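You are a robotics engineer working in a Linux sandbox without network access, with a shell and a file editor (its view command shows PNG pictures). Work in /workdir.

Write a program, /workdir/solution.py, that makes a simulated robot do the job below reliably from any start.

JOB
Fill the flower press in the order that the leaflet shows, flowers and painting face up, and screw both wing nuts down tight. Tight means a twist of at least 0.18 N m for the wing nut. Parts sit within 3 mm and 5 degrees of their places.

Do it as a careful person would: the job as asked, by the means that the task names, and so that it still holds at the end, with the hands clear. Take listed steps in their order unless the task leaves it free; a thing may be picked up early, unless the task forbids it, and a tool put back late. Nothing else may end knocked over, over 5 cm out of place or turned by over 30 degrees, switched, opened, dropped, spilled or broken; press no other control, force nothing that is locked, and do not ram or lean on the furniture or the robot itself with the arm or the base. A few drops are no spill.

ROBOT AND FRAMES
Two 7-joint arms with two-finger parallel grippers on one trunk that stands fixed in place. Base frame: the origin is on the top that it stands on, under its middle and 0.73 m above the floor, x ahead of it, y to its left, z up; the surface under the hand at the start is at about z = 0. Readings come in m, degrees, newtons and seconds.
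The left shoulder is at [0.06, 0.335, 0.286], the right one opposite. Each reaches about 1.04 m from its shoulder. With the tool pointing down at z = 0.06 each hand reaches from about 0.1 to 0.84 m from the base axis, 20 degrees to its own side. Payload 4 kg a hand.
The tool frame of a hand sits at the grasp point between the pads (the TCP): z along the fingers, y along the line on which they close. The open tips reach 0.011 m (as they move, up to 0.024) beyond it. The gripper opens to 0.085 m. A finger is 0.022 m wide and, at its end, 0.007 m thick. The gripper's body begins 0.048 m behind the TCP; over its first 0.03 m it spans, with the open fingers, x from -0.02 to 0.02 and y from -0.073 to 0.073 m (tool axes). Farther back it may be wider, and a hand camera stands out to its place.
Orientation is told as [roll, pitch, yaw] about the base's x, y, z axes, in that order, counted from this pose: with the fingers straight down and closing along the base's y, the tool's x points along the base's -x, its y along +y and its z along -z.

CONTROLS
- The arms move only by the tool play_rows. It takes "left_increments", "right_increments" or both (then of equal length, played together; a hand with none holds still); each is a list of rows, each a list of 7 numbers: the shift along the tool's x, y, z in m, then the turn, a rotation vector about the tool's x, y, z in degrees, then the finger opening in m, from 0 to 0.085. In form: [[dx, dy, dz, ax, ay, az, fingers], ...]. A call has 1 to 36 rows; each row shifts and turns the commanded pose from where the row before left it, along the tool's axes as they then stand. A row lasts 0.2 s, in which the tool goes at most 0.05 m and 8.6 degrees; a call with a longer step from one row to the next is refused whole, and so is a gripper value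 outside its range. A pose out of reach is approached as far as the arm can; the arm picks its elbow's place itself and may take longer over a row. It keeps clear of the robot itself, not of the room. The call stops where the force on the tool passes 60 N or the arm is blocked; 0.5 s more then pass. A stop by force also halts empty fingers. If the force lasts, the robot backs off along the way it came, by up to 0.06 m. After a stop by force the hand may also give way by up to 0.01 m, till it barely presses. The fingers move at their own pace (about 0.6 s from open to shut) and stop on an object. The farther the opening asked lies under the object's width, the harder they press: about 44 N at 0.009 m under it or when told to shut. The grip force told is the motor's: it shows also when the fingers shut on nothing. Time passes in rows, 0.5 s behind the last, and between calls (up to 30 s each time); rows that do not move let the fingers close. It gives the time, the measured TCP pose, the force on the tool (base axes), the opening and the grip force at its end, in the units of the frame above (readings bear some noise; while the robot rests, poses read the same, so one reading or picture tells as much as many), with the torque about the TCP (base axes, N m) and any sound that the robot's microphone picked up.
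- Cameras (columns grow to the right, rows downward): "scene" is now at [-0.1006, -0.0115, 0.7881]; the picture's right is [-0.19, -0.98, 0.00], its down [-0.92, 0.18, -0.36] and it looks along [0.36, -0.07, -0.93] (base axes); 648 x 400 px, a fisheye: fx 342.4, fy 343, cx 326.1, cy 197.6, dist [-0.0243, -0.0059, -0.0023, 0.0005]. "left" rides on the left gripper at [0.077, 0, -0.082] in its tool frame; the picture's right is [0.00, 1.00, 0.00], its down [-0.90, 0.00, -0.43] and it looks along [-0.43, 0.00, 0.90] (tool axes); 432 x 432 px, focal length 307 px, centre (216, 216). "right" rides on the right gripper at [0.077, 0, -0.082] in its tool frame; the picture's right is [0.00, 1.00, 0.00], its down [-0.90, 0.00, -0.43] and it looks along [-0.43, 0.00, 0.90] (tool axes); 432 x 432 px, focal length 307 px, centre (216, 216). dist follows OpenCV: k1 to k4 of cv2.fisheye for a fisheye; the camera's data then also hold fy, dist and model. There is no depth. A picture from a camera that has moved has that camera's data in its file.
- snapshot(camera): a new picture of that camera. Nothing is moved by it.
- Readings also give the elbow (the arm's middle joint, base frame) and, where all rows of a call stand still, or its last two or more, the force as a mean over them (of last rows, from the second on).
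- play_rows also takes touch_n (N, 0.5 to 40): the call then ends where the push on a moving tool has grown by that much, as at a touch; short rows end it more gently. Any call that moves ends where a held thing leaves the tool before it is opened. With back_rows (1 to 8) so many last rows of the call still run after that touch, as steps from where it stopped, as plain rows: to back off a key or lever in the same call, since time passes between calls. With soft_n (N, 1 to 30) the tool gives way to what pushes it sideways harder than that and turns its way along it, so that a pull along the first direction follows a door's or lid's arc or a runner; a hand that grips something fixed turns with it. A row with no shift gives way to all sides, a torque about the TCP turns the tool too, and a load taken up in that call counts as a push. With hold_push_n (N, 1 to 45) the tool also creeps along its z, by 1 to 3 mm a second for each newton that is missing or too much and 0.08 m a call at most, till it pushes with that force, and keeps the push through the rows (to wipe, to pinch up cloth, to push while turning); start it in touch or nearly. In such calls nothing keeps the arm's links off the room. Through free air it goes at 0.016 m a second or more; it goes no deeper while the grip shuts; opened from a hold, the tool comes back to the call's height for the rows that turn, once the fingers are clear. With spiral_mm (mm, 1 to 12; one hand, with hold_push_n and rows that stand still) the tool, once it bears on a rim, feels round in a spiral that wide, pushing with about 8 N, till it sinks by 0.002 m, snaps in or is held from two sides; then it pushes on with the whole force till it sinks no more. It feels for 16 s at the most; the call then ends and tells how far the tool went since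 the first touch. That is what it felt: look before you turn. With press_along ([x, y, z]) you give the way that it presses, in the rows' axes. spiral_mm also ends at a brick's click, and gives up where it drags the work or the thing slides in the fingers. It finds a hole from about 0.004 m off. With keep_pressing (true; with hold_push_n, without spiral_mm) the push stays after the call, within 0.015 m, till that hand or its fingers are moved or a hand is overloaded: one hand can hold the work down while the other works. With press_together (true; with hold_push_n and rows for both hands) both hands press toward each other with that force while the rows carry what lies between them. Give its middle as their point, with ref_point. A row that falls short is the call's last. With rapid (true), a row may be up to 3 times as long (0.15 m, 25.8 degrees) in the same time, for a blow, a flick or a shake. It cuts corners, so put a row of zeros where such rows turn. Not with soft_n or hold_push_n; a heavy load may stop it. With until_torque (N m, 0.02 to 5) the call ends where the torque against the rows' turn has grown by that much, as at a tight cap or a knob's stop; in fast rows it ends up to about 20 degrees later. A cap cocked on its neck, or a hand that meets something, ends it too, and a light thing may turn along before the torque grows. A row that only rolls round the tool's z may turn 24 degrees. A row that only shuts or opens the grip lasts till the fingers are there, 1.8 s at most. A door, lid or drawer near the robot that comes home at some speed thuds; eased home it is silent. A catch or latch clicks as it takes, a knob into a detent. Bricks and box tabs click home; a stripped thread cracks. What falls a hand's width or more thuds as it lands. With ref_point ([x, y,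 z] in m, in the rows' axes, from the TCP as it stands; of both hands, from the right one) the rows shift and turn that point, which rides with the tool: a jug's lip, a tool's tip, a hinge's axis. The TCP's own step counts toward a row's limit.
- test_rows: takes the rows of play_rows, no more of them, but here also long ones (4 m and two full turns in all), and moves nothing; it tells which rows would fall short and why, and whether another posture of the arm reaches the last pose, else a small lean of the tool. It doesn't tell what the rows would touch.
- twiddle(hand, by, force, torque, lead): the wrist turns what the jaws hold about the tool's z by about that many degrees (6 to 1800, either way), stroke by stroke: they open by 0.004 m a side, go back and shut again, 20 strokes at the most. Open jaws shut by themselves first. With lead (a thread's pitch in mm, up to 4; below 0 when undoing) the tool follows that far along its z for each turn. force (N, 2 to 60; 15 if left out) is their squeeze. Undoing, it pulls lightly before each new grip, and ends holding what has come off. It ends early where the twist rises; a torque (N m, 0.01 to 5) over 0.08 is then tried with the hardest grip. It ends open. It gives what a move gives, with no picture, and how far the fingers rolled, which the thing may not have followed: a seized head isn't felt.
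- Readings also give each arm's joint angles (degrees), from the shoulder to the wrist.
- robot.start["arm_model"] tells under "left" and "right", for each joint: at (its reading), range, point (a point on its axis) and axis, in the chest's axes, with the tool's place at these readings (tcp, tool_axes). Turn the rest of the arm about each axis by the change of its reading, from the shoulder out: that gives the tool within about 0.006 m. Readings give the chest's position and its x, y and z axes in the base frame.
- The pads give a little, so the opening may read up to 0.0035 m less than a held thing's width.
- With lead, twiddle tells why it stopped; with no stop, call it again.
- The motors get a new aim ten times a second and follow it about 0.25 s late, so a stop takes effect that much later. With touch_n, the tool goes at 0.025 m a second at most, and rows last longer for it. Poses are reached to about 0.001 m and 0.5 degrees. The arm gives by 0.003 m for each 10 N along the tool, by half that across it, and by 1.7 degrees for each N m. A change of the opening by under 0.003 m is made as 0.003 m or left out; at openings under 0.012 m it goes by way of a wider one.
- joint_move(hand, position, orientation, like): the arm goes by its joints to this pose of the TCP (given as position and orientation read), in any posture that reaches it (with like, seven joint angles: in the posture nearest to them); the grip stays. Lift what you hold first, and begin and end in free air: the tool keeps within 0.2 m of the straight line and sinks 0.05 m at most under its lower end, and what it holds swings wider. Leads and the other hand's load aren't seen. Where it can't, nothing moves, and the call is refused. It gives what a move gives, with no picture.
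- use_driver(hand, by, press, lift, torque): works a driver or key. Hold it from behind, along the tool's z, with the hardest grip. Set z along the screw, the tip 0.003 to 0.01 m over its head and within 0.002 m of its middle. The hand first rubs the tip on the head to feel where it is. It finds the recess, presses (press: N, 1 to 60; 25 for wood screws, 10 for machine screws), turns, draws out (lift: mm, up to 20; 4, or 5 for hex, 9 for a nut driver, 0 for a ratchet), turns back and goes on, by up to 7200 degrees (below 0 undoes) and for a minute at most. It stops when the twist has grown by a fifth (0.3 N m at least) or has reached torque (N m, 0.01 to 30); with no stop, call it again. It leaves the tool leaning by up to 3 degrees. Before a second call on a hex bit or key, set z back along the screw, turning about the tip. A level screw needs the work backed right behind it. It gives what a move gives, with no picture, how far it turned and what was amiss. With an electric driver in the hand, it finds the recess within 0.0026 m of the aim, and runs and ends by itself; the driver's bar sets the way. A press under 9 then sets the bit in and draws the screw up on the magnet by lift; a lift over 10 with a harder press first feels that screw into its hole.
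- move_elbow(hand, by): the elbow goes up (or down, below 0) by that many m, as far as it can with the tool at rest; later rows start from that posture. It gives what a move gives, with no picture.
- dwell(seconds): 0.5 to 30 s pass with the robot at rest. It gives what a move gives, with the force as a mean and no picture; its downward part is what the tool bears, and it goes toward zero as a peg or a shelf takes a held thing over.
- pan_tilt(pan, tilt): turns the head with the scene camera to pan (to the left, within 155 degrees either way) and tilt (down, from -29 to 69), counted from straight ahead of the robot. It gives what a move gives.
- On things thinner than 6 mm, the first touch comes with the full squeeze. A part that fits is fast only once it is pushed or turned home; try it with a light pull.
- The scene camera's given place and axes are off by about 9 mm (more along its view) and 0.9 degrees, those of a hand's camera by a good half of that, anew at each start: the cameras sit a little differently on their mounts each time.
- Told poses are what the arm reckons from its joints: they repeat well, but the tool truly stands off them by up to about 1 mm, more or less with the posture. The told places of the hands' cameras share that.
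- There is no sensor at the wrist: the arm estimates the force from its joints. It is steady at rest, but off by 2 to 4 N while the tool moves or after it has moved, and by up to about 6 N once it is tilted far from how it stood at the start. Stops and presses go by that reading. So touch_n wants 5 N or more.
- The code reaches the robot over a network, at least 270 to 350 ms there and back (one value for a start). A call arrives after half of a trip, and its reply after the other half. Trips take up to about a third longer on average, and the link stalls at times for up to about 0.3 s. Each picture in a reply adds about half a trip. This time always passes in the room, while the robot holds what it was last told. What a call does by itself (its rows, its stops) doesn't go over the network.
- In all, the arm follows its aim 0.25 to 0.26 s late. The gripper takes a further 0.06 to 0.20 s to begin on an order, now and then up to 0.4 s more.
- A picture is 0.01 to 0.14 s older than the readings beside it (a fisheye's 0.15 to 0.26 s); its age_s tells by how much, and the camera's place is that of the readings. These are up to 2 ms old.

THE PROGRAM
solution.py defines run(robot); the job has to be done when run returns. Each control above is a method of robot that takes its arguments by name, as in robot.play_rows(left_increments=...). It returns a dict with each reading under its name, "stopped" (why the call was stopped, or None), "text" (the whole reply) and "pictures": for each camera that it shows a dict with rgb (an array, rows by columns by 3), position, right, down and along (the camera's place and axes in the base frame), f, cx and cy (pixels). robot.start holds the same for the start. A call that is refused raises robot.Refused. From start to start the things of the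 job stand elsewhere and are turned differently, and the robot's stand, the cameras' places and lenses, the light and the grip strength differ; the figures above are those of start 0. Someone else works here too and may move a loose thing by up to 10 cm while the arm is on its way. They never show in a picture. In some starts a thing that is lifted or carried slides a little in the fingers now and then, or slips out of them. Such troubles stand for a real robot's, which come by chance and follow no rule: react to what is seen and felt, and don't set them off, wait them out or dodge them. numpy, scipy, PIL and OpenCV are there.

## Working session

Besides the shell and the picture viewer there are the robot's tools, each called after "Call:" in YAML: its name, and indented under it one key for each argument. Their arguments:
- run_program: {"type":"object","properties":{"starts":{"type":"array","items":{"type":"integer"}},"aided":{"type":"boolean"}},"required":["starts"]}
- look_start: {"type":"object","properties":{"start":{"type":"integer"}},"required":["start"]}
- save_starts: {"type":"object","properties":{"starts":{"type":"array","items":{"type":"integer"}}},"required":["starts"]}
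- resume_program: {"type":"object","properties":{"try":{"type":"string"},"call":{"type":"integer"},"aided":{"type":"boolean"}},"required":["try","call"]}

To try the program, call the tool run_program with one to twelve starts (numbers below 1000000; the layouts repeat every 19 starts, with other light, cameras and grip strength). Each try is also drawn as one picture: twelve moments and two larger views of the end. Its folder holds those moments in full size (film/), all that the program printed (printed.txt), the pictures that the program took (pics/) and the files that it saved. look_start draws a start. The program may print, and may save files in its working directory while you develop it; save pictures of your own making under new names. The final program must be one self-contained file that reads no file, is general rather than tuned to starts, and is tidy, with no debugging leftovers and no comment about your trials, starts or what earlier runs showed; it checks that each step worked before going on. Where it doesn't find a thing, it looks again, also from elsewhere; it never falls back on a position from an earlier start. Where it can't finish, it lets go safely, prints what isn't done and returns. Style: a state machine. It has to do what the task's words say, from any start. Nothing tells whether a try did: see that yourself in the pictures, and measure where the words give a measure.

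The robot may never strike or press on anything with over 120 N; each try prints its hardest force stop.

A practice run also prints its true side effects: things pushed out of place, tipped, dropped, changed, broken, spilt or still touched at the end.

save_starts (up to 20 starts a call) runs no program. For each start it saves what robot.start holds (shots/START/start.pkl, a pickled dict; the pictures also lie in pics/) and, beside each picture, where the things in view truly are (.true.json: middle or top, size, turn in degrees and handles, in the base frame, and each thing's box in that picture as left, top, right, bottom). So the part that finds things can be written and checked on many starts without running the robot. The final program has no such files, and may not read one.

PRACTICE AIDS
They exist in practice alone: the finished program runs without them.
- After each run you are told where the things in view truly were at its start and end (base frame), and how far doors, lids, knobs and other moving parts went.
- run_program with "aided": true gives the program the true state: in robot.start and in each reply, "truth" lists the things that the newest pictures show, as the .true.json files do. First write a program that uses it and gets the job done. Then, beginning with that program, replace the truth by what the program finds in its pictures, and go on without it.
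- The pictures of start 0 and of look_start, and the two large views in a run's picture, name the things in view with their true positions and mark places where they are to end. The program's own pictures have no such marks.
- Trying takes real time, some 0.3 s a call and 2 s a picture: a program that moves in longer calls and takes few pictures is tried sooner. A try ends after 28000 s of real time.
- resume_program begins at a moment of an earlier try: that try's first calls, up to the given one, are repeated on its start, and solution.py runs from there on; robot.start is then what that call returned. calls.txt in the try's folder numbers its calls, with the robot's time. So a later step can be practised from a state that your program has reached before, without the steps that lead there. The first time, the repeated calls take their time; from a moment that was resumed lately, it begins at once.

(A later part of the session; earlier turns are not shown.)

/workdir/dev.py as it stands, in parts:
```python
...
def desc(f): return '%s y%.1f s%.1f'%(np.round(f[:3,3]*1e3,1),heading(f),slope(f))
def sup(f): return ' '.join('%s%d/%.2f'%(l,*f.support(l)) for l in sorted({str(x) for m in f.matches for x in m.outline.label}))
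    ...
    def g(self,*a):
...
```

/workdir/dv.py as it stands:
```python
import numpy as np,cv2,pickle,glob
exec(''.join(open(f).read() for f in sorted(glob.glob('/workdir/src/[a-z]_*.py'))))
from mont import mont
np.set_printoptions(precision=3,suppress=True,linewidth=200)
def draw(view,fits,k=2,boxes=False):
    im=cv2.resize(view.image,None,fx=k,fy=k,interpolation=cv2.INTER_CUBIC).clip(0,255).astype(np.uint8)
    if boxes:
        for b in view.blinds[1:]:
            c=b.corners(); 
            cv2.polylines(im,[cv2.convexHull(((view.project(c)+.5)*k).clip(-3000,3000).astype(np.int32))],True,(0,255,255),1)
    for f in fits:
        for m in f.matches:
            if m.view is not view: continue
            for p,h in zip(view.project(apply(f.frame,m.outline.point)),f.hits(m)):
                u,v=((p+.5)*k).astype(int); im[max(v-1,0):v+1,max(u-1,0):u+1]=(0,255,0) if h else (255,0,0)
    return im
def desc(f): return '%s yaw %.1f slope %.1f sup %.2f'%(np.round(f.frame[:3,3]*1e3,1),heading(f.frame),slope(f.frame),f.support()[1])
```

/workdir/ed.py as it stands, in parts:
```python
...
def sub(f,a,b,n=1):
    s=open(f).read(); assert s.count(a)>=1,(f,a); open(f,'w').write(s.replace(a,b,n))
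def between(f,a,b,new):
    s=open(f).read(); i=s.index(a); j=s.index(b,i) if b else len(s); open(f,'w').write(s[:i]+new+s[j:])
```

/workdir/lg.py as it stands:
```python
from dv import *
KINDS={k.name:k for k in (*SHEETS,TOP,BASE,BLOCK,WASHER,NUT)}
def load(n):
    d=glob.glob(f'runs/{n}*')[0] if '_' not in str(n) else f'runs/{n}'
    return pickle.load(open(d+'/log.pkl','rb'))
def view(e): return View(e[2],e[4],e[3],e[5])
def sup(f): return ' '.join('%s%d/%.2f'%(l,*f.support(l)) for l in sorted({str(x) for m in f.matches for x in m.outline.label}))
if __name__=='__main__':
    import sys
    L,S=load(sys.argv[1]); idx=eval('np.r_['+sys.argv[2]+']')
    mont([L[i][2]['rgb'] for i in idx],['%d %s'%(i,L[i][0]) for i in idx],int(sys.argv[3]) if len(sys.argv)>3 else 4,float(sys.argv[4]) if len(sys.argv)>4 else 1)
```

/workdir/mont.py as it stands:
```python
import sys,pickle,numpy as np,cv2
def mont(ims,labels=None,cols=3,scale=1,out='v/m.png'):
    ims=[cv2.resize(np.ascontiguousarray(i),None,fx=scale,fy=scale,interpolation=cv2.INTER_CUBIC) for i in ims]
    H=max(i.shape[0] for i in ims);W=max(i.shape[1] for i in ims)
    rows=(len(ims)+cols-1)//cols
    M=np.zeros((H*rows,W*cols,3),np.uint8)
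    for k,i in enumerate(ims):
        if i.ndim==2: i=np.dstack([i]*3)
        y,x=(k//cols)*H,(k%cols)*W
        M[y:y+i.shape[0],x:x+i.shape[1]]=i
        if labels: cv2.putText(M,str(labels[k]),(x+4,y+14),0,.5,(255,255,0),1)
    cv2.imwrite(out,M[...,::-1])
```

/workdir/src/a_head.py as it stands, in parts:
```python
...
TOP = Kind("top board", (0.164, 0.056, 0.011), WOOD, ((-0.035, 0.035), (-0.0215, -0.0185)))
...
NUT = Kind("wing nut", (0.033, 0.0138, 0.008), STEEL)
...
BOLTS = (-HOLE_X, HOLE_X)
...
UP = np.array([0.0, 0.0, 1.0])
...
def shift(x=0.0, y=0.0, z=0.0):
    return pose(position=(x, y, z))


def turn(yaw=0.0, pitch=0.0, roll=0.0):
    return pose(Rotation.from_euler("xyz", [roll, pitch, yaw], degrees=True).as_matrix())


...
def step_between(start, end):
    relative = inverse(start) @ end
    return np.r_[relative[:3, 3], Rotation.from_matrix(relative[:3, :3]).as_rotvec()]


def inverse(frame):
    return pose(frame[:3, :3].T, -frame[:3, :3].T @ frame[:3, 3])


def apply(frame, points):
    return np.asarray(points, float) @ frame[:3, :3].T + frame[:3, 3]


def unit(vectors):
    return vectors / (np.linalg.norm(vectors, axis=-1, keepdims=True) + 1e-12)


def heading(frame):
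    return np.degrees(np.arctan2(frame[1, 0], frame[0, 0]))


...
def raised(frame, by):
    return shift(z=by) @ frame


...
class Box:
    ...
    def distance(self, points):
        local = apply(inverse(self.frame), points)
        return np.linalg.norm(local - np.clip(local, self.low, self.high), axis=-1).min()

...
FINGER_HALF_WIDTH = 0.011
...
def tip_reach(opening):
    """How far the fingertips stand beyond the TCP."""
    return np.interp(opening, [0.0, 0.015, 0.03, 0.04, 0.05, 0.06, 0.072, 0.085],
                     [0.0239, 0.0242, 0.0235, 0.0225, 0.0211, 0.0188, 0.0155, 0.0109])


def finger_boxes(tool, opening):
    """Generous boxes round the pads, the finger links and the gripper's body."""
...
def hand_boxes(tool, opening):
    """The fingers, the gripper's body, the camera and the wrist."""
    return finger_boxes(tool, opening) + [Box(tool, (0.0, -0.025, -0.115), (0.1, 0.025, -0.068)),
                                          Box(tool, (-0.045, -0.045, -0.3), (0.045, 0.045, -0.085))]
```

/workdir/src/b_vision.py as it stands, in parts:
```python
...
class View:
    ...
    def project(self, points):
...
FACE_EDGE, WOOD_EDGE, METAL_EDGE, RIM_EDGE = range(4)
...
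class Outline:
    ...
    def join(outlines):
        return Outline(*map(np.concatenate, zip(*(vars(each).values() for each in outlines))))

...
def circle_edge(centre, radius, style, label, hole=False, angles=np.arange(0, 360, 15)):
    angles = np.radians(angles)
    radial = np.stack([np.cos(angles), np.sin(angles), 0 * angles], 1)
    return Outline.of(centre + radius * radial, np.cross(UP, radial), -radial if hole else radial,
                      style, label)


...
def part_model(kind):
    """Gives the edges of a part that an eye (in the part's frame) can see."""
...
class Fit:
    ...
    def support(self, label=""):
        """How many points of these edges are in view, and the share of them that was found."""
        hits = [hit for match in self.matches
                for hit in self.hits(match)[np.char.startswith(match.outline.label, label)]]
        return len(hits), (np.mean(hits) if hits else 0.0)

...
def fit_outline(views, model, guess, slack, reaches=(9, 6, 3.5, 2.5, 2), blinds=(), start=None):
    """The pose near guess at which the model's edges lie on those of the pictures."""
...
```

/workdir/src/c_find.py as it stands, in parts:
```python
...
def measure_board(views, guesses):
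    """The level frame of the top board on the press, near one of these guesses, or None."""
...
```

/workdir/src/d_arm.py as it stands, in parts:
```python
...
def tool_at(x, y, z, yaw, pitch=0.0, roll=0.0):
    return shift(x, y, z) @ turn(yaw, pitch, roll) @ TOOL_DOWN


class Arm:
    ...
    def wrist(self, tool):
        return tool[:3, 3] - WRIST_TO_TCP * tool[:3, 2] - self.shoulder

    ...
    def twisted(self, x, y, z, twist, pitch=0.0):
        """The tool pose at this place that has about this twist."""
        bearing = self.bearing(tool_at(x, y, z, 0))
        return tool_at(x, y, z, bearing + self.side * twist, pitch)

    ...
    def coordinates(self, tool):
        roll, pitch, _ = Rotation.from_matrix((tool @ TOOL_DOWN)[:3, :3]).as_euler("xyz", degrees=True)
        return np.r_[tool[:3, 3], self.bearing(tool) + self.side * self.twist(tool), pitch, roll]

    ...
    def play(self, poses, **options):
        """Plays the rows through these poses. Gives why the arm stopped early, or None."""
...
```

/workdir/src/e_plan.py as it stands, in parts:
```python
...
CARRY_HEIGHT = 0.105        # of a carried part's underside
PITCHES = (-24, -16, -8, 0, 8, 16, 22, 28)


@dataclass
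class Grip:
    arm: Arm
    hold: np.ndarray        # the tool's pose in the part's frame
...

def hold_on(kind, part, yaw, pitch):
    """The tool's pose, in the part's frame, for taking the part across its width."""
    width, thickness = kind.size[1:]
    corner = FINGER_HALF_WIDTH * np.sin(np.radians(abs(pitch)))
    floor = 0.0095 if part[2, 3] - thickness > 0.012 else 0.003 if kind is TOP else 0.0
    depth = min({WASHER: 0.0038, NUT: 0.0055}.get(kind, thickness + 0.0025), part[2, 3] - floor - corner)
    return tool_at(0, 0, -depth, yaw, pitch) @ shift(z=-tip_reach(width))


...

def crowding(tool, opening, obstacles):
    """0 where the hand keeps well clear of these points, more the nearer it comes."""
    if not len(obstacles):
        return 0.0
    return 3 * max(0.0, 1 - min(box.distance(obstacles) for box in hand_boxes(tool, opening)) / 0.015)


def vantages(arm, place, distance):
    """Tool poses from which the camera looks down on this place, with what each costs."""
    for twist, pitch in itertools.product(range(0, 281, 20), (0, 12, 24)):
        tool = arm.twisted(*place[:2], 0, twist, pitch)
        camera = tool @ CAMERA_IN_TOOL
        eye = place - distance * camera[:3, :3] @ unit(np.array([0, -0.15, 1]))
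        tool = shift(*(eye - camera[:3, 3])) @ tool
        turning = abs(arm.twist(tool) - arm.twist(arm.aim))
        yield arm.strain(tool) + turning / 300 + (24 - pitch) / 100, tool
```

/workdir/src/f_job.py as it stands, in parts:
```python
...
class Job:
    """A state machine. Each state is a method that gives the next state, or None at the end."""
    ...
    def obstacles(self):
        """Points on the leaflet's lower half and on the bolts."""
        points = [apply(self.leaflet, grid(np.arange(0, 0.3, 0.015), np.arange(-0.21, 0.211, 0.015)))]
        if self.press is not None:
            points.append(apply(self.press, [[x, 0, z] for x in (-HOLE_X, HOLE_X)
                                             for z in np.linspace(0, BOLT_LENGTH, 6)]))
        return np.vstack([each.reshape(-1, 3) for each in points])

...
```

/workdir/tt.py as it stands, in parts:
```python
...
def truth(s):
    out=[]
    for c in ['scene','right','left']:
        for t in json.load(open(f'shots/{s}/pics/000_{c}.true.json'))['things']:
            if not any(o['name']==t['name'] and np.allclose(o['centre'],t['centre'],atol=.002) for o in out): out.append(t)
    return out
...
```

```bash
cd /workdir && cat > crop.py <<'E'
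from lg import *
def crop(e,pt,half=45,k=4):
    v=view(e); u,w=v.project(np.array(pt)).astype(int)
    im=np.pad(e[2]['rgb'],((200,200),(200,200),(0,0)))
    u=int(np.clip(u,-100,530));w=int(np.clip(w,-100,530))
    return cv2.resize(im[w+200-half:w+200+half,u+200-half:u+200+half],None,fx=k,fy=k,interpolation=cv2.INTER_CUBIC)
def nutpos(e):
    s=e[6]; x=s['extra']; return (s['press']@x['nuts'][x['slack'][0]])[:3,3]
def heldpos(e): return (view(e).tool@inverse(e[6]['grip'][1]))[:3,3]
E
python3 - <<'E'
from crop import *
L,S=load('027_start14'); L2,S2=load('027_start16')
ims=[crop(L[i],heldpos(L[i]),50,3) for i in (103,104)]+[crop(L[i],nutpos(L[i]),50,3) for i in (105,106,107,108,114,115)]
lab=['14:%d'%i for i in (103,104,105,106,107,108,114,115)]
ims+=[crop(L2[i],nutpos(L2[i]),50,3) for i in (126,127,134)]+[crop(L2[i],heldpos(L2[i]),50,3) for i in (155,156,157,158)]
lab+=['16:%d'%i for i in (126,127,134,155,156,157,158)]
mont(ims,lab,5)
E
```

```text
(no output)
```

View /workdir/v/m.png

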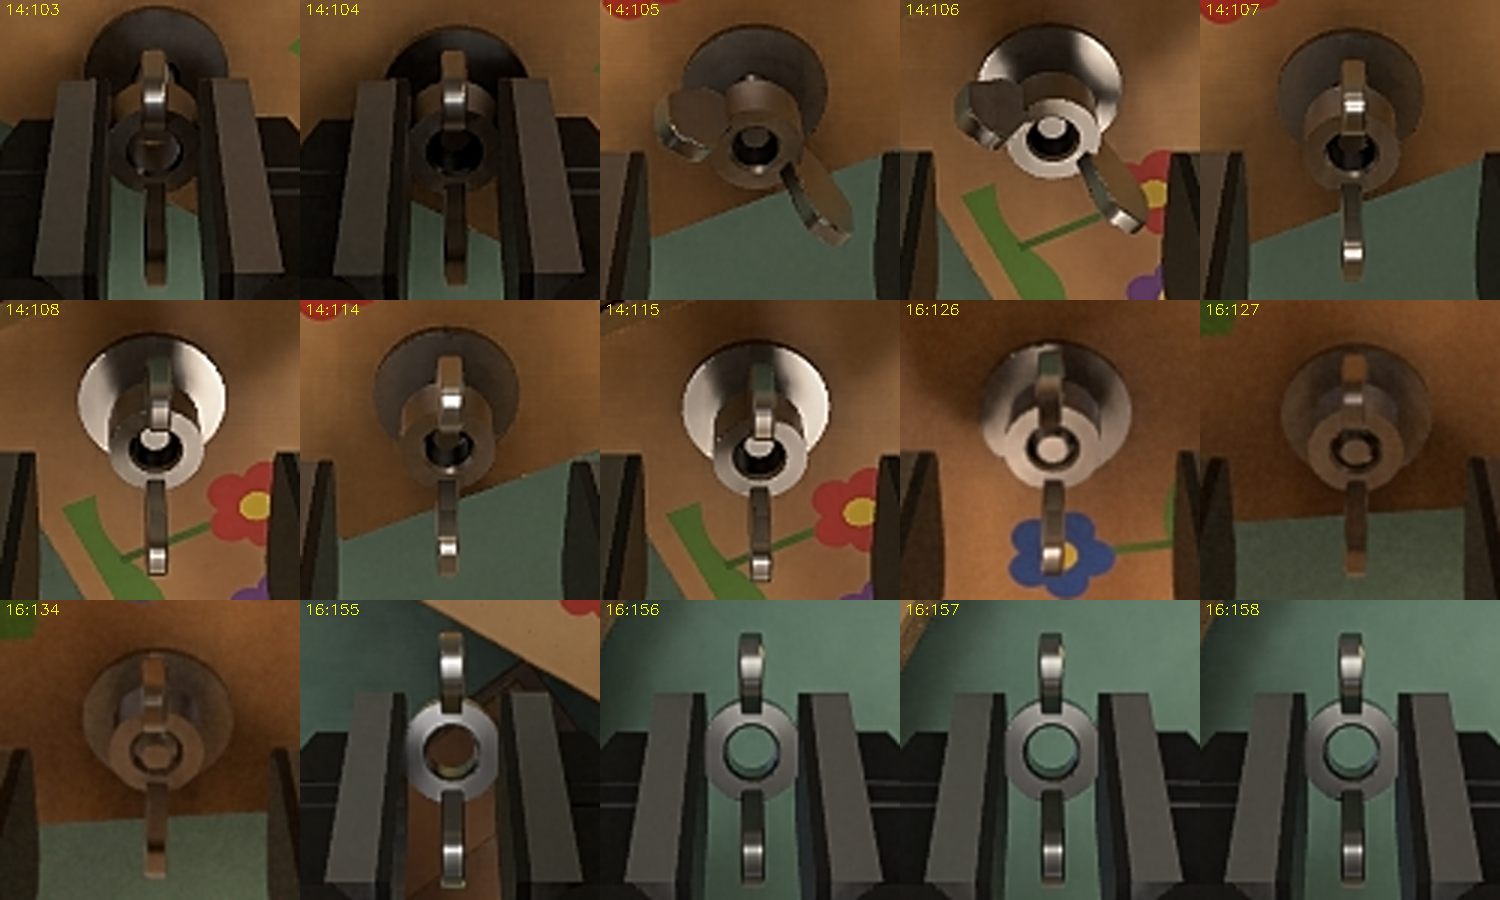

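```bash
cd /workdir && cat > t30.py <<'E'
from crop import *
L,S=load('027_start14'); L2,S2=load('027_start16')
def cropfit(v,f,half=45,k=4):
    im=draw(v,[f],k); u,w=(v.project(f.frame[:3,3])*k).astype(int); h=half*k
    return np.pad(im,((h,h),(h,h),(0,0)))[w:w+2*h,u:u+2*h]
ims=[]
for a in (105,107,110,114):
    vs=[view(L[a]),view(L[a+1])]; s=L[a][6]; g=s['press']@s['extra']['nuts'][s['extra']['slack'][0]]
    f=fit_outline(vs,part_model(NUT),g,play(.003,.002,.3,.3),(9,6,4,2.5,2)); print(a,np.round(g[:3,3]*1e3,1),desc(f),sup(f))
    f=fit_outline(vs,part_model(NUT),f.frame,play(.002,.002,8,.3),(6,4,2.5,2)); print('   ',desc(f),sup(f))
    b=measure_board(vs,[raised(s['press'],s['stack'])]); print('   board',desc(measure_board.last),sup(measure_board.last), apply(measure_board.last.frame,[s['extra']['slack'][0],0,0])*1e3)
    if a<110: ims+=[cropfit(v,f) for v in vs]
for i in (155,156):
    v=view(L2[i]); g=v.tool@inverse(L2[i][6]['grip'][1])
    for slack,re in ((play(0.002, 0.0003, 1, 0.3), (5, 3, 2, 2)), (play(0.005, 0.002, 10, 0.3), (14, 9, 5, 3, 2))):
        f=fit_outline([v],part_model(NUT),g,slack,re); print(i,desc(f),sup(f),step_between(g,f.frame)[:3]*1e3); ims.append(cropfit(v,f))
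mont(ims,None,4)
E
python3 t30.py; grep "inspect_nut\|tighten" runs/027_start14/notes.txt | head -12 | cut -c1-130
```

```text
105 [ 238.8 -190.7   72.3] [ 239.4 -191.2   70.4] yaw -160.3 slope 0.0 sup 0.67 bore48/0.58 rim50/0.76
    [ 239.4 -191.1   70.3] yaw -160.3 slope 1.2 sup 0.69 bore48/0.62 rim50/0.76
   board [ 178.  -180.4   52.9] yaw 170.2 slope 0.2 sup 0.90 end-30/0.47 side+54/1.00 side-79/1.00 [ 239.109 -190.982   53.128]
107 [ 239.4 -191.2   70.5] [ 239.3 -191.3   70.2] yaw -160.3 slope 0.0 sup 0.69 bore48/0.62 rim50/0.76
    [ 239.2 -191.3   70.2] yaw -160.3 slope 2.1 sup 0.69 bore48/0.67 rim51/0.71
   board [ 181.8 -181.4   53. ] yaw 170.0 slope 0.1 sup 0.92 end-30/0.57 side+54/1.00 side-81/1.00 [ 242.822 -192.131   53.053]
110 [ 243.1 -192.3   70.6] [ 242.8 -193.2   69.8] yaw -160.5 slope 0.0 sup 0.38 bore48/0.33 rim50/0.42
    [ 242.6 -193.1   69.1] yaw -160.4 slope 7.3 sup 0.45 bore48/0.40 rim50/0.50
   board [ 182.8 -181.4   52.9] yaw 170.1 slope 0.2 sup 0.86 end-30/0.37 side+49/0.94 side-80/0.99 [ 243.881 -192.074   52.993]
114 [ 240.4 -191.    70.2] [ 239.3 -191.2   70.1] yaw -160.4 slope 0.0 sup 0.62 bore48/0.62 rim50/0.62
    [ 239.3 -191.2   70.1] yaw -160.4 slope 1.9 sup 0.62 bore48/0.62 rim50/0.62
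   board [ 181.9 -181.3   52.9] yaw 170.0 slope 0.1 sup 0.90 end-29/0.55 side+50/0.98 side-81/0.98 [ 243.012 -191.978   52.964]
155 [251.4 378.3 105.2] yaw 65.1 slope 0.4 sup 0.57 bore24/0.25 rim18/1.00 [ 0.009 -0.176  0.   ]
155 [251.4 378.3 105.2] yaw 65.1 slope 0.7 sup 0.57 bore24/0.25 rim18/1.00 [ 0.01  -0.182  0.076]
156 [150.7 425.  104.6] yaw 65.5 slope 0.2 sup 0.40 bore24/0.04 rim18/0.89 [ 0.059 -0.006 -0.003]
156 [150.7 425.  104.6] yaw 65.5 slope 2.3 sup 0.38 bore24/0.00 rim18/0.89 [ 0.051 -0.011  0.033]
659 c372 inspect_nut [105:107] [ 178.  -180.4   13.9] y170.2 s0.0 0.90 nut bore43/0.58 rim48/0.60 c0.70 gap 7.6
!!! inspect_nut: Trouble("the nut isn't on its bolt")
683 c383 inspect_nut [107:109] [ 181.8 -181.4   14. ] y170.0 s0.0 0.92 nut bore38/0.39 rim60/0.38 c0.65 gap 7.6
!!! inspect_nut: PressMoved("the press isn't where it was")
700 c392 inspect_nut [110:112] [ 181.8 -181.4   14. ] y170.0 s0.0 0.86 nut bore38/0.39 rim60/0.38 c0.65 gap 7.6
721 c404 inspect_nut [114:116] [ 181.9 -181.3   13.9] y170.0 s0.0 0.91 nut bore42/0.55 rim48/0.46 c0.33 gap 7.1
!!! inspect_nut: Trouble("the nut isn't on its bolt")
744 c415 inspect_nut [116:118] [ 182.5 -182.6   13.7] y169.7 s0.0 0.88 nut bore37/0.43 rim58/0.34 c0.61 gap 7.1
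761 c424 inspect_nut [119:121] [ 182.9 -182.6   13.8] y169.8 s0.0 0.87 nut bore38/0.39 rim59/0.41 c0.60 gap 8.2
784 c435 inspect_nut [121:123] [ 194.1 -163.4   14.3] y148.1 s0.0 0.87 nut bore37/0.57 rim58/0.79 c0.73 gap 6.8
808 c446 inspect_nut [123:125] [ 194.6 -163.8   14.7] y148.0 s0.0 0.94 nut bore38/0.55 rim59/0.92 c0.71 gap 5.9
831 c457 inspect_nut [125:127] [ 194.8 -163.7   14.7] y147.7 s0.0 0.92 nut bore36/0.53 rim58/0.78 c0.68 gap 5.4
```

View /workdir/v/m.png

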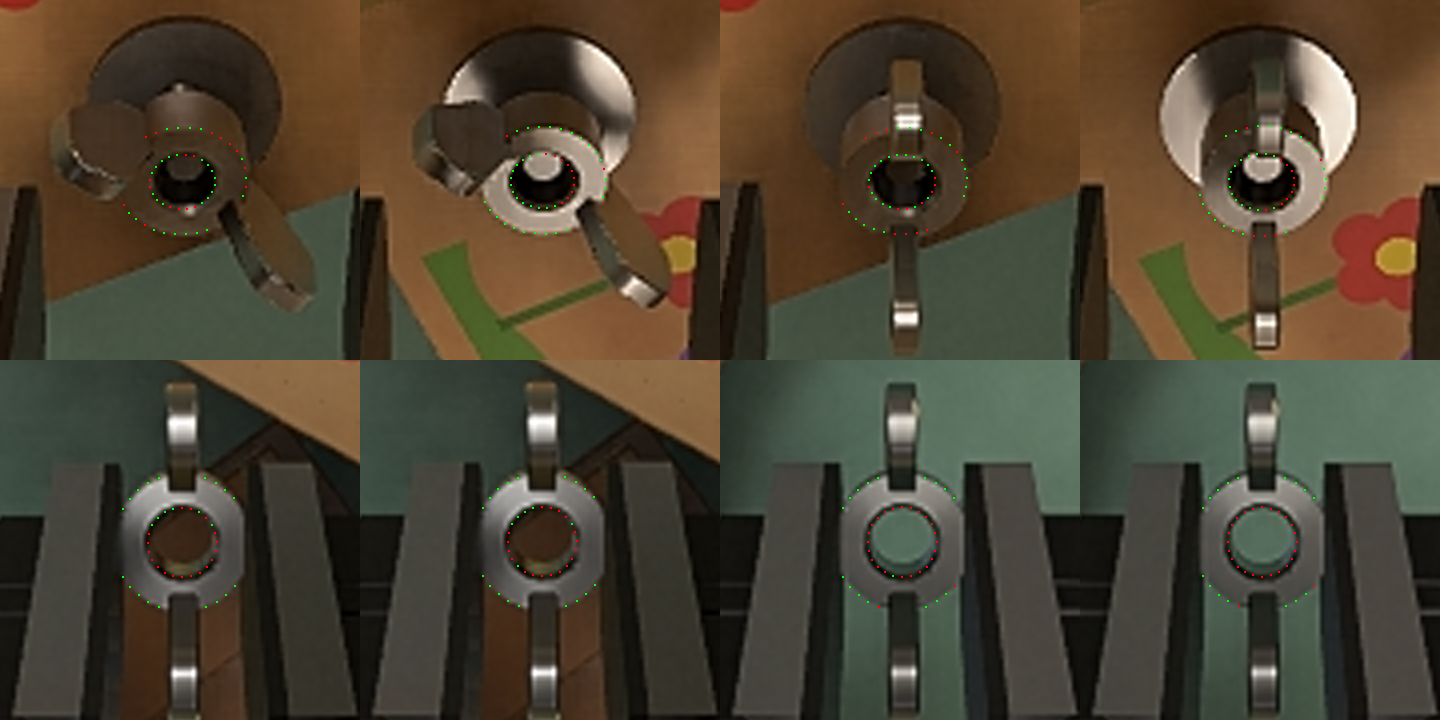

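```bash
cd /workdir && cat runs/027_start18/printed.txt | cut -c1-200 | head -8; cat tt.py | head -30; cat t18.py | head -30; python3 - <<'E'
from crop import *
L,S=load('027_start18')
for k,v in S[1][2]['places'].items(): print(k,[tuple(np.round(f[:2,3],2)) for f in v])
import dv
L,S=load('027_start14'); L2,S2=load('027_start16'); L3,_=load('027_start8')
for r in (.0035,.0036,.0037,.0038,.0039,.004):
    dv.BORE_RADIUS=r; out=[]
    for LL in (L,L2,L3):
      for e in LL:
        if e[0] in('carry_ring','line_up') and e[6]['steps'][0]=='wing nut':
            v=view(e); f=fit_outline([v],part_model(NUT),v.tool@inverse(e[6]['grip'][1]),play(0.002, 0.0003, 1, 0.3), (5, 3, 2, 2)); out.append(f.support('bore')[1])
    print(r,np.mean(out).round(2),np.min(out).round(2))
E
```

```text
calibrate_cameras: the right arm doesn't reach its goal
calibrate_cameras: the right arm doesn't reach its goal
calibrate_cameras: the right arm doesn't reach its goal
calibrate_cameras: the right arm doesn't reach its goal
import json,pickle,numpy as np
def truth(s):
    out=[]
    for c in ['scene','right','left']:
        for t in json.load(open(f'shots/{s}/pics/000_{c}.true.json'))['things']:
            if not any(o['name']==t['name'] and np.allclose(o['centre'],t['centre'],atol=.002) for o in out): out.append(t)
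    return out
if __name__=='__main__':
  for s in range(19):
    T=truth(s); d=pickle.load(open(f'shots/{s}/start.pkl','rb'))
    print('---',s,d['left_position'],d['left_orientation'],d['right_position'],d['right_orientation'],d['head pan, tilt'], d['chest position'])
    for nm in sorted(set(t['name'] for t in T)):
        print('  ',nm,[ (t['centre'][:2],t['yaw']) for t in T if t['name']==nm])
from dv import *
from tt import truth
import time
class R: 
    start=pickle.load(open('shots/0/start.pkl','rb'))
for s in range(19):
    T=truth(s); j=Job(R); 
    lf=[t for t in T if t['name']=='leaflet']
    j.leaflet=shift(.53)@turn(0,-60.5); j.stack=.039
    fr=lambda n:[shift(*t['centre'][:2],t['foot_top_z'][1])@turn(t['yaw']) for t in T if t['name']==n]
    if not fr('flower press base'): print(s,'no base'); continue
    j.press=at_height(fr('flower press base')[0],.016)
    o=[];t=time.time()
    for k,n in ((WASHER,'steel washer'),(NUT,'wing nut')):
        for f in fr(n):
            f=at_height(f,PEG_HEIGHT+k.size[2]); o.append('| %s(%.2f,%.2f)'%(n[0],*f[:2,3]))
            for x in BOLTS:
                g=j.grips(k,f,[shift(x)@turn(y) for y in range(0,360,30)])
                o.append('%s%d:%.1f'%(g[0].arm.name[0],round(np.degrees(np.arcsin(g[0].hold[2,0]))),g[0].cost) if g else '--')
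    print(s,np.round(j.press[:2,3],2),'%.0f'%heading(j.press),' '.join(o),'%.1f'%(time.time()-t))
daisy blotter [(np.float64(0.29), np.float64(0.56))]
fern blotter []
pansy blotter [(np.float64(0.29), np.float64(0.48))]
poppy blotter [(np.float64(0.21), np.float64(0.62))]
corrugated pad [(np.float64(0.21), np.float64(-0.11)), (np.float64(0.16), np.float64(0.12)), (np.float64(0.18), np.float64(0.04)), (np.float64(0.19), np.float64(-0.03))]
top board [(np.float64(0.41), np.float64(0.31))]
press base [(np.float64(0.27), np.float64(0.31)), (np.float64(0.18), np.float64(0.04)), (np.float64(0.2), np.float64(-0.03)), (np.float64(0.16), np.float64(0.12))]
peg block [(np.float64(0.34), np.float64(-0.03)), (np.float64(0.43), np.float64(0.48))]
washer [(np.float64(0.34), np.float64(-0.03)), (np.float64(0.43), np.float64(0.48))]
wing nut [(np.float64(0.34), np.float64(-0.03)), (np.float64(0.43), np.float64(0.48))]
0.0035 0.48 0.04
0.0036 0.72 0.5
0.0037 0.86 0.58
0.0038 0.86 0.53
0.0039 0.8 0.32
0.004 0.76 0.32
```

```bash
cd /workdir && grep -A3 "^#" runs/027_start18/replies.txt | grep -v "^--" | cut -c1-210 | sed -n 28,75p | grep -v "^time\|left_pos\|left_or"; cat runs/027_start18/notes.txt | head
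```

```text
#12 calibrate_cameras play_rows {'left_increments': 9}
#14 calibrate_cameras play_rows {'left_increments': 13}
#16 calibrate_cameras play_rows {'left_increments': 20}
#18 calibrate_cameras play_rows {'left_increments': 13}
#19 calibrate_cameras play_rows {'right_increments': 31}
#20 calibrate_cameras play_rows {'right_increments': 4}
#21 recover play_rows {'right_increments': 2}
#22 recover play_rows {'right_increments': 3}
#24 calibrate_cameras play_rows {'right_increments': 5}
#25 calibrate_cameras play_rows {'right_increments': 5}
#26 recover play_rows {'right_increments': 2}
#27 recover play_rows {'right_increments': 3}
22 c5 read_leaflet [0:0] 
!!! calibrate_cameras: Trouble("the right arm doesn't reach its goal")
74 c20 calibrate_cameras [0:6] 
76 c23 recover [6:7] 
!!! calibrate_cameras: Trouble("the right arm doesn't reach its goal")
79 c25 calibrate_cameras [7:7] 
82 c28 recover [7:8] 
!!! calibrate_cameras: Trouble("the right arm doesn't reach its goal")
85 c30 calibrate_cameras [8:8] 
88 c33 recover [8:9] 
```

```bash
cd /workdir && awk '/^#19 /,/^#21 /' runs/027_start18/replies.txt | cut -c1-260 | grep -v "^left\|chest\|head"; python3 - <<'E'
from lg import *
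L,S=load('027_start18')
for s in S[1:6]: print(s[0],[np.round(f[:2,3],2).tolist() for f in s[2]['places']['corrugated pad']], [np.round(f[:2,3],2).tolist() for f in s[2]['places']['fern blotter']])
E
```

```text
#19 calibrate_cameras play_rows {'right_increments': 31}
time: 72.3
right_position: [0.2684, 0.3461, 0.1807]
right_orientation: [0.2, -0.2, 53.6]
right_force: [0.3, -1.1, -0.3]
right_moment: [0.02, 0.03, -0.05]
right_grip_width: 0.0851
right_finger_force: 0.1
right_joint angles: [72.6, 73.0, -5.5, 2.2, 5.3, 104.5, 160.7]
right_elbow: [0.185, 0.0519, 0.4089]
right hand out of reach, approached as far as the arm can: row 28 (row 28: joint 4 at its end (1 is at the shoulder); short by 0.004 m and 1.0 degrees)
right joints allow a turn about the tool's z of: [330.0, -10.0]
#20 calibrate_cameras play_rows {'right_increments': 4}
time: 73.5
right_position: [0.2683, 0.3468, 0.1803]
right_orientation: [-0.2, -0.5, 54.0]
right_force: [0.1, -0.8, -0.2]
right_moment: [-0.01, 0.12, -0.13]
right_grip_width: 0.0851
right_finger_force: 0.1
right_joint angles: [72.9, 73.5, -5.2, 1.2, 5.5, 104.9, 161.1]
right_elbow: [0.1841, 0.0539, 0.406]
right hand out of reach, approached as far as the arm can: row 1 (row 1: joint 4 at its end (1 is at the shoulder); short by 0.018 m and 2.0 degrees)
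right joints allow a turn about the tool's z of: [330.0, -10.0]
#21 recover play_rows {'right_increments': 2}
calibrate_cameras [[0.21, -0.11], [0.16, 0.12], [0.18, 0.04], [0.19, -0.03]] []
recover [[0.26, 0.32]] [[0.22, 0.7]]
calibrate_cameras [[0.26, 0.32]] [[0.22, 0.7]]
recover [[0.26, 0.32]] [[0.22, 0.7]]
calibrate_cameras [[0.26, 0.32]] [[0.22, 0.7]]
```

```bash
cd /workdir && cat ed.py; cat x6h.py | head -30; python3 - <<'E'
from tt import truth
for t in truth(0): print(t['name'],t['centre'],t.get('size'),t['yaw'],t.get('foot_top_z'))
for s in range(19):
    T=truth(s); print(s,[(t['name'][:8],t['centre'][:2],round(t['yaw'])) for t in T if t['name'] in('flower press base','leaflet')])
E
```

```text
A,B,CA,C,CL,D,P,J=['/workdir/src/'+n+'.py' for n in 'a_head b_vision c_calib c_find c_leaflet d_arm e_plan f_job'.split()]
def sub(f,a,b,n=1):
    s=open(f).read(); assert s.count(a)>=1,(f,a); open(f,'w').write(s.replace(a,b,n))
def between(f,a,b,new):
    s=open(f).read(); i=s.index(a); j=s.index(b,i) if b else len(s); open(f,'w').write(s[:i]+new+s[j:])

def xtruth(arm):
    r=arm.robot.snapshot(camera=arm.name); T=r['truth']; T=T['things'] if isinstance(T,dict) else T
    return T
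def xroll(arm,deg,sink=0,step=22.5,still=1,**k):
    n=int(np.ceil(abs(deg)/step)); a=arm.aim
    poses=[a]+[a@shift(z=sink*i/n)@turn(deg*i/n) for i in range(1,n+1)]
    arm.reply=arm.robot.play_rows(**{arm.name+'_increments':arm.rows(poses+poses[-1:]*still)},**k)
    arm.aim=arm.measured() if arm.reply['stopped'] else poses[-1]
def xline(arm,tag):
    T=xtruth(arm); m=arm.measured(); p=m[:3,3]
    nut=min((t for t in T if 'nut' in t['name']),key=lambda t:np.linalg.norm(np.array(t['centre'])-p))
    base=[t for t in T if 'board' in t['name'] or 'base' in t['name'] or 'press' in t['name']]
    r=arm.reply
    ex=[l[:80] for l in r['text'].split('\n') if not l.startswith(('left','right_','right joints','time','chest','head'))]
    print(tag,'z%.1f'%(p[2]*1e3),'h%.1f'%heading(m@TOOL_DOWN),'F',arm.reading('force'),'Mz',arm.reading('moment')[2],'w',arm.reading('grip_width'),'| nut',nut['centre'][2],nut['yaw'],'|',[t['yaw'] for t in base[:1]],[(t['centre'][2],t['yaw']) for t in T if 'washer' in t['name']][:1],*ex)
    return nut
flower press base [0.294, -0.053, 0.034] [0.164, 0.056, 0.067] 75.0 [0.0, 0.067]
daisy blotter [0.222, 0.18, 0.018] [0.15, 0.05, 0.003] -10.0 [0.016, 0.019]
corrugated pad [0.246, -0.199, 0.018] [0.15, 0.05, 0.004] -5.0 [0.016, 0.02]
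fern blotter [0.249, 0.337, 0.018] [0.15, 0.05, 0.003] -10.0 [0.016, 0.019]
corrugated pad [0.239, -0.279, 0.018] [0.15, 0.05, 0.004] -5.0 [0.016, 0.02]
pansy blotter [0.208, 0.101, 0.018] [0.15, 0.05, 0.003] -10.0 [0.016, 0.019]
corrugated pad [0.232, -0.358, 0.018] [0.15, 0.05, 0.004] -5.0 [0.016, 0.02]
poppy blotter [0.235, 0.258, 0.018] [0.15, 0.05, 0.003] -10.0 [0.016, 0.019]
corrugated pad [0.225, -0.438, 0.018] [0.15, 0.05, 0.004] -5.0 [0.016, 0.02]
painted top board [0.425, -0.031, 0.006] [0.164, 0.056, 0.011] 93.0 [0.0, 0.011]
steel washer [0.377, 0.096, 0.022] [0.023, 0.023, 0.002] 107.0 [0.021, 0.023]
steel washer [0.362, -0.328, 0.022] [0.023, 0.023, 0.002] 124.0 [0.021, 0.023]
wing nut [0.359, 0.153, 0.03] [0.033, 0.014, 0.018] 107.0 [0.021, 0.039]
wing nut [0.395, -0.378, 0.03] [0.033, 0.014, 0.018] 124.0 [0.021, 0.039]
peg block [0.368, 0.125, 0.013] [0.104, 0.04, 0.025] -73.0 [0.0, 0.025]
leaflet [0.62, -0.113, 0.133] [0.42, 0.193, 0.265] -88.0 [0.0, 0.265]
0 [('flower p', [0.294, -0.053], 75), ('leaflet', [0.62, -0.113], -88)]
1 [('flower p', [0.209, 0.277], -157)]
2 [('flower p', [0.313, 0.17], -27)]
3 [('flower p', [0.2, 0.195], 128)]
4 [('flower p', [0.238, 0.146], 109)]
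5 [('flower p', [0.196, 0.06], 161)]
6 [('flower p', [0.228, -0.224], -15)]
7 [('flower p', [0.238, 0.062], -108), ('leaflet', [0.617, 0.005], -96)]
8 [('flower p', [0.279, -0.013], 10)]
9 [('flower p', [0.343, -0.173], 91), ('leaflet', [0.619, -0.226], -93)]
10 [('flower p', [0.178, 0.185], 152)]
11 [('flower p', [0.312, -0.003], -15), ('leaflet', [0.638, 0.078], -93)]
12 [('flower p', [0.241, -0.015], 17), ('leaflet', [0.638, -0.096], -89)]
13 [('flower p', [0.395, -0.015], 155)]
14 [('flower p', [0.177, -0.181], 170)]
15 [('flower p', [0.23, 0.019], 139), ('leaflet', [0.633, -0.014], -91)]
16 [('flower p', [0.211, 0.244], -157)]
17 [('flower p', [0.301, 0.05], -76), ('leaflet', [0.615, 0.017], -90)]
18 [('flower p', [0.264, 0.305], -131)]
```

```bash
cd /workdir && cp -r src src_027 && python3 - <<'E'
from ed import *
sub(P,'''def hold_on(kind''','''def swept_by_hand(nut):
    """Points round the room that a hand takes up while it turns this nut."""
    return np.vstack([circle_edge(nut[:3, 3] + height * UP, radius, FACE_EDGE, "").point
                      for radius, height in HAND_SWEEP])


def steadying_poses(arm, board, bolt, obstacles):
    """Leaning poses with the shut fingertips on the top board, away from this bolt, and their costs."""
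    tips = [[x, y, tip_reach(0)] for x in (-FINGER_HALF_WIDTH, FINGER_HALF_WIDTH) for y in (-0.007, 0.007)]
    for along, yaw, lean in itertools.product((0.02, 0.035), range(0, 360, 20), LEANS):
        tool = tool_at(0, 0, 0, yaw, *lean)
        corners = apply(tool, tips)
        spot = apply(board, [-np.sign(bolt) * along, 0, 0])
        tool = shift(*spot - [*corners.mean(0)[:2], corners[:, 2].min()]) @ tool
        strain = arm.strain(tool)
        if np.isfinite(strain) and all(box.corners()[:, 2].min() > TALLEST_PART for box in hand_boxes(tool, 0)[-2:]):
            room = clearance(tool, 0, obstacles)
            if room > 0.004:
                outward = unit(arm.wrist(tool)[:2] + arm.shoulder[:2] - spot[:2])
                yield strain + 0.01 / room - outward @ unit(arm.shoulder[:2] - spot[:2]), tool


def hold_on(kind''')
sub(P,'''PITCHES = (-24, -16, -8, 0, 8, 16, 22, 28)
''','''TALLEST_PART = 0.042
PITCHES = (-24, -16, -8, 0, 8, 16, 22, 28)
LEANS = ((-30, 0), (-40, 0), (-25, -30), (-25, 30), (0, -42), (0, 42), (25, -42), (25, 42), (58, 0))  # pitch, roll
HAND_SWEEP = ((0.03, 0.0), (0.045, 0.02), (0.06, 0.04), (0.06, 0.06), (0.078, 0.075), (0.103, 0.09),
              (0.103, 0.12), (0.103, 0.15), (0.065, 0.19), (0.065, 0.24), (0.065, 0.3))  # radius, height
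''')
between(P,'def crowding(','def vantages','''def clearance(tool, opening, obstacles):
    return min(box.distance(obstacles) for box in hand_boxes(tool, opening))


def crowding(tool, opening, obstacles):
    """0 where the hand keeps well clear of these points, more the nearer it comes."""
    return 3 * max(0.0, 1 - clearance(tool, opening, obstacles) / 0.015)


''')
E
cat > t31.py <<'E'
from dv import *
from tt import truth
import time
class R: 
    start=pickle.load(open('shots/0/start.pkl','rb'))
for s in range(19):
    T=truth(s); j=Job(R); j.leaflet=shift(.53)@turn(0,-60.5)
    t=[t for t in T if t['name']=='flower press base'][0]
    j.press=shift(*t['centre'][:2],.016)@turn(t['yaw']); board=raised(j.press,.039); o=[]; t0=time.time()
    for b in BOLTS:
        nut=board@shift(b,0,.012); far=apply(board,[[-b+.0165*np.cos(a),.0165*np.sin(a),.02] for a in np.arange(0,6.28,.5)])
        obs=np.vstack([j.obstacles()[:-12],swept_by_hand(nut),far]); o.append('||')
        for w,h in (j.arms,j.arms[::-1]):
            wc=w.strain(w.twisted(*nut[:2,3],nut[2,3]+.026,135))
            if not np.isfinite(wc): continue
            P=sorted(steadying_poses(h,board,b,obs),key=lambda x:x[0])
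            o.append('%s%.1f:'%(w.name[0],wc)+('%d c%.1f %s r%.0f'%(len(P),P[0][0],np.round(h.coordinates(P[0][1])[4:]).astype(int),1e3*clearance(P[0][1],0,obs)) if P else '--'))
    print(s,np.round(j.press[:2,3],2),'%.0f'%heading(j.press),' '.join(o),'%.1f'%(time.time()-t0))
E
python3 t31.py
```

```text
0 [ 0.29 -0.05] 75 || l0.0:-- r0.0:-- || l0.0:-- r0.0:-- 0.7
1 [0.21 0.28] -157 || r1.1:-- || r0.0:-- 0.2
2 [0.31 0.17] -27 || l0.6:-- r0.0:-- || l0.0:-- r0.0:-- 0.6
3 [0.2 0.2] 128 || l0.0:-- r0.0:-- || r0.0:-- 0.4
4 [0.24 0.15] 109 || l0.0:-- r0.0:-- || r0.0:-- 0.4
5 [0.2  0.06] 161 || l0.0:-- r0.0:-- || l0.0:-- r0.0:-- 0.6
6 [ 0.23 -0.22] -15 || l0.0:-- || l0.0:-- r0.4:-- 0.6
7 [0.24 0.06] -108 || l0.0:-- r0.0:-- || l0.0:-- r0.0:-- 1.0
8 [ 0.28 -0.01] 10 || l0.0:-- r0.0:-- || l0.0:-- r0.0:-- 0.9
9 [ 0.34 -0.17] 91 || l0.0:-- r0.0:-- || l0.0:-- r0.0:-- 0.8
10 [0.18 0.18] 152 || l0.3:-- r0.0:-- || r0.0:-- 0.5
11 [ 0.31 -0.  ] -15 || l0.0:-- r0.0:-- || l0.0:-- r0.0:-- 0.9
12 [ 0.24 -0.02] 17 || l0.0:-- r0.0:-- || l0.0:-- r0.0:-- 0.9
13 [ 0.4  -0.02] 155 || l0.0:-- r0.0:-- || l0.0:-- r0.0:-- 0.9
14 [ 0.18 -0.18] 170 || l0.0:-- || l0.0:-- 0.3
15 [0.23 0.02] 139 || l0.0:-- r0.0:-- || l0.0:-- r0.0:-- 0.9
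16 [0.21 0.24] -157 || r0.0:-- || r0.0:-- 0.3
17 [0.3  0.05] -76 || l0.0:-- r0.0:-- || l0.0:-- r0.0:-- 0.9
18 [0.26 0.3 ] -131 || l0.4:-- || r0.0:-- 0.3
```

```bash
cd /workdir && cat > t32.py <<'E'
from dv import *
import dv
dv.HAND_SWEEP=((0.026,0),(0.034,.02),(0.04,.04),(0.056,.06),(0.07,.078),(0.103,.092),(0.103,0.115),(0.103,0.14),(0.065,0.17),(0.065,0.22),(.065,.27))
board=shift(z=.055); b=.062
nut=board@shift(b,0,.012); far=apply(board,[[-b+.0165*np.cos(a),.0165*np.sin(a),.02] for a in np.arange(0,6.28,.5)])
W=swept_by_hand(nut)
tips = [[x, y, tip_reach(0)] for x in (-FINGER_HALF_WIDTH, FINGER_HALF_WIDTH) for y in (-0.007, 0.007)]
for lean in ((-30,0),(-40,0),(-48,0),(-25,30),(-35,25),(0,42),(0,50),(25,42),(58,0)):
  for along,aside in ((.02,0),(.03,0),(.03,.015),(.062,.021),(.077,.019)):
    o=[]
    for yaw in range(0,360,10):
        tool=tool_at(0,0,0,yaw,*lean); c=apply(tool,tips); az=-tool[:2,2]
        spot=apply(board,[-along,aside*np.sign(az[1]),0])
        tool=shift(*spot-[*c.mean(0)[:2],c[:,2].min()])@tool
        r=min(clearance(tool,0,W),clearance(tool,0,far)+.003)
        if r>.006: o.append((round(np.degrees(np.arctan2(-az[1],-az[0]))),round(r*1e3)))
    o.sort()
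    low=min(box.corners()[:,2].min() for box in hand_boxes(tool,0)[-2:]+hand_boxes(tool,0)[:1])
    if o: print(lean,along,aside,'low %.3f'%low,' '.join('%d:%d'%x for x in o))
E
python3 t32.py
```

```text
(-48, 0) 0.03 0.015 low 0.050 -70:6 70:6
(0, 42) 0.077 0.019 low 0.061 -70:8 -60:9 -50:9 -40:9 -30:8 -20:7 20:6 30:8 40:9 50:9 60:9 70:8 80:7
(0, 50) 0.062 0.021 low 0.048 -80:6 -70:6 70:6 80:6
(0, 50) 0.077 0.019 low 0.048 -80:8 -70:8 -60:9 -50:9 -40:9 -30:8 -20:7 -10:6 20:7 30:8 40:9 50:9 60:9 70:8 80:7 90:6
(25, 42) 0.077 0.019 low 0.056 -5:6
```

```bash
cd /workdir && for s in 8 14 16; do echo == $s; grep "inspect_nut\|tighten" runs/027_start$s/notes.txt | grep -v '!!!' | awk '/tighten/{print; t=1; next} t{print; t=0}' | sed 's/inspect_nut.*\] y/   y/; s/s0.0.*gap/gap/; s/tighten \[[0-9:]*\]//; s/p0//' | cut -d' ' -f3- | paste - - | cut -c1-130; done
```

```text
== 8
 idle 0.12 [-0.    0.09  0.11 -0.14  0.19  0.22  0.2   0.23  0.36  0.43] z0.0889 w0.0059 	   y-0.3 gap -9.0
 idle 0.11 [ 0.12 -0.01  0.   -0.06  0.05  0.1   0.05] z0.0897 w0.0037 	   y-0.1 gap 1.7
 idle 0.11 [0.02 0.1  0.11 0.08 0.19 0.19 0.3  0.3  0.29 0.4 ] z0.0887 w0.0059 	   y-8.6 gap 1.0
 idle 0.11 [0.24 0.26 0.31 0.57] z0.0886 w0.0063 	   y-32.1 gap -9.0
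== 14
 idle 0.15 [ 0.08 -0.03  0.05  0.16 -0.07  0.04  0.  ] z0.0892 w0.0036 	   y145.7 gap 1.3
 idle 0.15 [ 0.01  0.15 -0.07  0.06  0.19  0.17  0.2   0.17  0.17  0.04] z0.0893 w0.0036 	   y141.3 gap 0.7
 idle 0.15 [0.21 0.24 0.41 0.35] z0.0890 w0.0040 	   y122.7 gap -9.0
 idle 0.15 [ 0.07  0.15  0.13  0.12  0.03 -0.11  0.14] z0.0894 w0.0036 	   y121.8 gap 1.4
 idle 0.15 [ 0.15  0.05  0.08  0.18  0.18  0.1  -0.08  0.12  0.16] z0.0894 w0.0036 	   y121.8 gap 0.8
 idle 0.15 [0.04 0.14 0.12 0.23 0.07 0.34 0.17 0.19 0.38 0.56] z0.0889 w0.0044 	   y118.4 gap 0.4
 idle 0.15 [0.25 0.42 0.5 ] z0.0888 w0.0048 	   y99.5 gap -9.0
== 16
 idle 0.15 [ 0.11  0.1   0.13  0.03 -0.01  0.06  0.08] z0.0896 w0.0035 	   y19.7 gap 1.2
 idle 0.15 [0.07 0.02 0.13 0.11 0.04 0.18 0.29 0.35 0.2 ] z0.0885 w0.0059 	   y5.8 gap 0.1
 idle 0.15 [0.17 0.39 0.44] z0.0886 w0.0059 	   y5.8 gap 0.1
 idle 0.15 [0.31 0.43 0.56] z0.0885 w0.0059 	   y-54.6 gap -9.0
```

```bash
cd /workdir && python3 - <<'E'
from ed import *
between(P,'def steadying_poses(','def hold_on','''def stop_poses(arm, board, bolt, obstacles):
    """Leaning poses at which the shut fingers stand where the press would swing, with their costs."""
    far_end = board @ turn(0 if bolt > 0 else 180) @ shift(-0.07)
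    press = apply(far_end, [[x, TOP.size[1] / 2, z] for x in np.arange(-0.012, 0.1, 0.004) for z in (0, -0.011)])
    for yaw, lean in itertools.product(range(0, 360, 20), LEANS):
        tools = (tool_at(*apply(far_end, [0, aside, 0])[:2], STOP_HEIGHT, yaw, *lean) @ shift(z=-tip_reach(0))
                 for aside in np.arange(0.036, 0.056, 0.002))
        tool = next((tool for tool in tools if min(box.distance(press) for box in finger_boxes(tool, 0))), None)
        if tool is not None and np.isfinite(arm.strain(tool)):
            room = clearance(tool, 0, obstacles)
            if room > 0.008 and hand_boxes(tool, 0)[-2].corners()[:, 2].min() > STOP_HEIGHT:
                yield arm.strain(tool) + 0.02 / room + 2 * tool[:2, 2] @ [0, arm.side], tool


''')
between(P,'TALLEST_PART','\n\n@dataclass','''STOP_HEIGHT = 0.038         # of the fingertips that keep the press from turning
PITCHES = (-24, -16, -8, 0, 8, 16, 22, 28)
LEANS = ((-20, 0), (-32, 0), (-20, -25), (-20, 25), (0, -35), (0, 35), (35, 0), (50, 0))    # pitch, roll
HAND_SWEEP = ((0.026, 0.0), (0.034, 0.02), (0.04, 0.04), (0.056, 0.06), (0.07, 0.078), (0.103, 0.092),
              (0.103, 0.12), (0.103, 0.15), (0.065, 0.19), (0.065, 0.24), (0.065, 0.3))     # radius, height
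''')
s=open('t31.py').read().replace('steadying_poses','stop_poses')
open('t31.py','w').write(s)
E
python3 t31.py
```

```text
0 [ 0.29 -0.05] 75 || l0.0:37 c0.7 [50  0] r16 r0.0:34 c-0.3 [50  0] r19 || l0.0:4 c2.0 [-20 -25] r17 r0.0:33 c0.7 [50  0] r16 1.8
1 [0.21 0.28] -157 || r1.1:-- || r0.0:34 c0.6 [-20  25] r16 1.0
2 [0.31 0.17] -27 || l0.6:32 c-0.8 [50  0] r27 r0.0:35 c1.4 [ 0 35] r12 || l0.0:11 c1.4 [ 0 35] r12 r0.0:6 c-0.7 [50  0] r26 1.6
3 [0.2 0.2] 128 || l0.0:-- r0.0:8 c-0.5 [50  0] r25 || r0.0:31 c1.8 [-32   0] r22 1.2
4 [0.24 0.15] 109 || l0.0:3 c3.6 [-20 -25] r9 r0.0:18 c-0.6 [50  0] r23 || r0.0:33 c1.6 [-32   0] r23 1.1
5 [0.2  0.06] 161 || l0.0:33 c1.4 [ 0 35] r12 r0.0:2 c2.8 [  0 -35] r12 || l0.0:23 c-0.5 [50  0] r23 r0.0:34 c1.4 [-20  25] r15 1.6
6 [ 0.23 -0.22] -15 || l0.0:29 c-0.8 [50  0] r26 || l0.0:27 c1.8 [-32   0] r23 r0.4:33 c-0.5 [50  0] r26 1.1
7 [0.24 0.06] -108 || l0.0:16 c0.2 [50  0] r27 r0.0:32 c1.0 [-20 -25] r16 || l0.0:31 c0.8 [50  0] r16 r0.0:31 c-0.2 [50  0] r17 1.7
8 [ 0.28 -0.01] 10 || l0.0:33 c-0.5 [50  0] r23 r0.0:33 c0.8 [-20  25] r19 || l0.0:34 c0.8 [-20  25] r19 r0.0:15 c0.8 [-20  25] r21 1.7
9 [ 0.34 -0.17] 91 || l0.0:35 c1.2 [-32   0] r24 r0.0:31 c-0.5 [50  0] r23 || l0.0:4 c0.8 [  0 -35] r11 r0.0:16 c1.1 [50  0] r18 1.6
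10 [0.18 0.18] 152 || l0.3:9 c2.0 [-20  25] r11 r0.0:1 c1.0 [50  0] r10 || r0.0:33 c1.5 [-20  25] r19 1.4
11 [ 0.31 -0.  ] -15 || l0.0:29 c-0.8 [50  0] r26 r0.0:28 c1.3 [-20  25] r17 || l0.0:32 c1.3 [-20  25] r18 r0.0:4 c0.2 [50  0] r13 1.8
12 [ 0.24 -0.02] 17 || l0.0:34 c-0.5 [50  0] r24 r0.0:36 c0.7 [ 0 35] r13 || l0.0:32 c0.8 [-20  25] r20 r0.0:22 c0.5 [50  0] r24 1.7
13 [ 0.4  -0.02] 155 || l0.0:31 c1.3 [ 0 35] r13 r0.0:14 c-0.7 [50  0] r24 || l0.0:31 c-0.8 [50  0] r28 r0.0:9 c2.3 [-20 -25] r17 1.8
14 [ 0.18 -0.18] 170 || l0.0:31 c1.4 [-20  25] r21 || l0.0:24 c-0.6 [50  0] r27 0.9
15 [0.23 0.02] 139 || l0.0:34 c1.7 [  0 -35] r13 r0.0:3 c-0.1 [50  0] r23 || l0.0:13 c-0.4 [50  0] r22 r0.0:33 c1.7 [-20  25] r21 1.8
16 [0.21 0.24] -157 || r0.0:-- || r0.0:34 c0.6 [-20  25] r16 0.8
17 [0.3  0.05] -76 || l0.0:11 c0.6 [  0 -35] r12 r0.0:33 c1.4 [-32   0] r27 || l0.0:25 c1.5 [-20 -25] r15 r0.0:27 c-0.6 [50  0] r23 1.8
18 [0.26 0.3 ] -131 || l0.4:31 c0.3 [-20  25] r18 || r0.0:35 c0.2 [-20  25] r18 0.9
```

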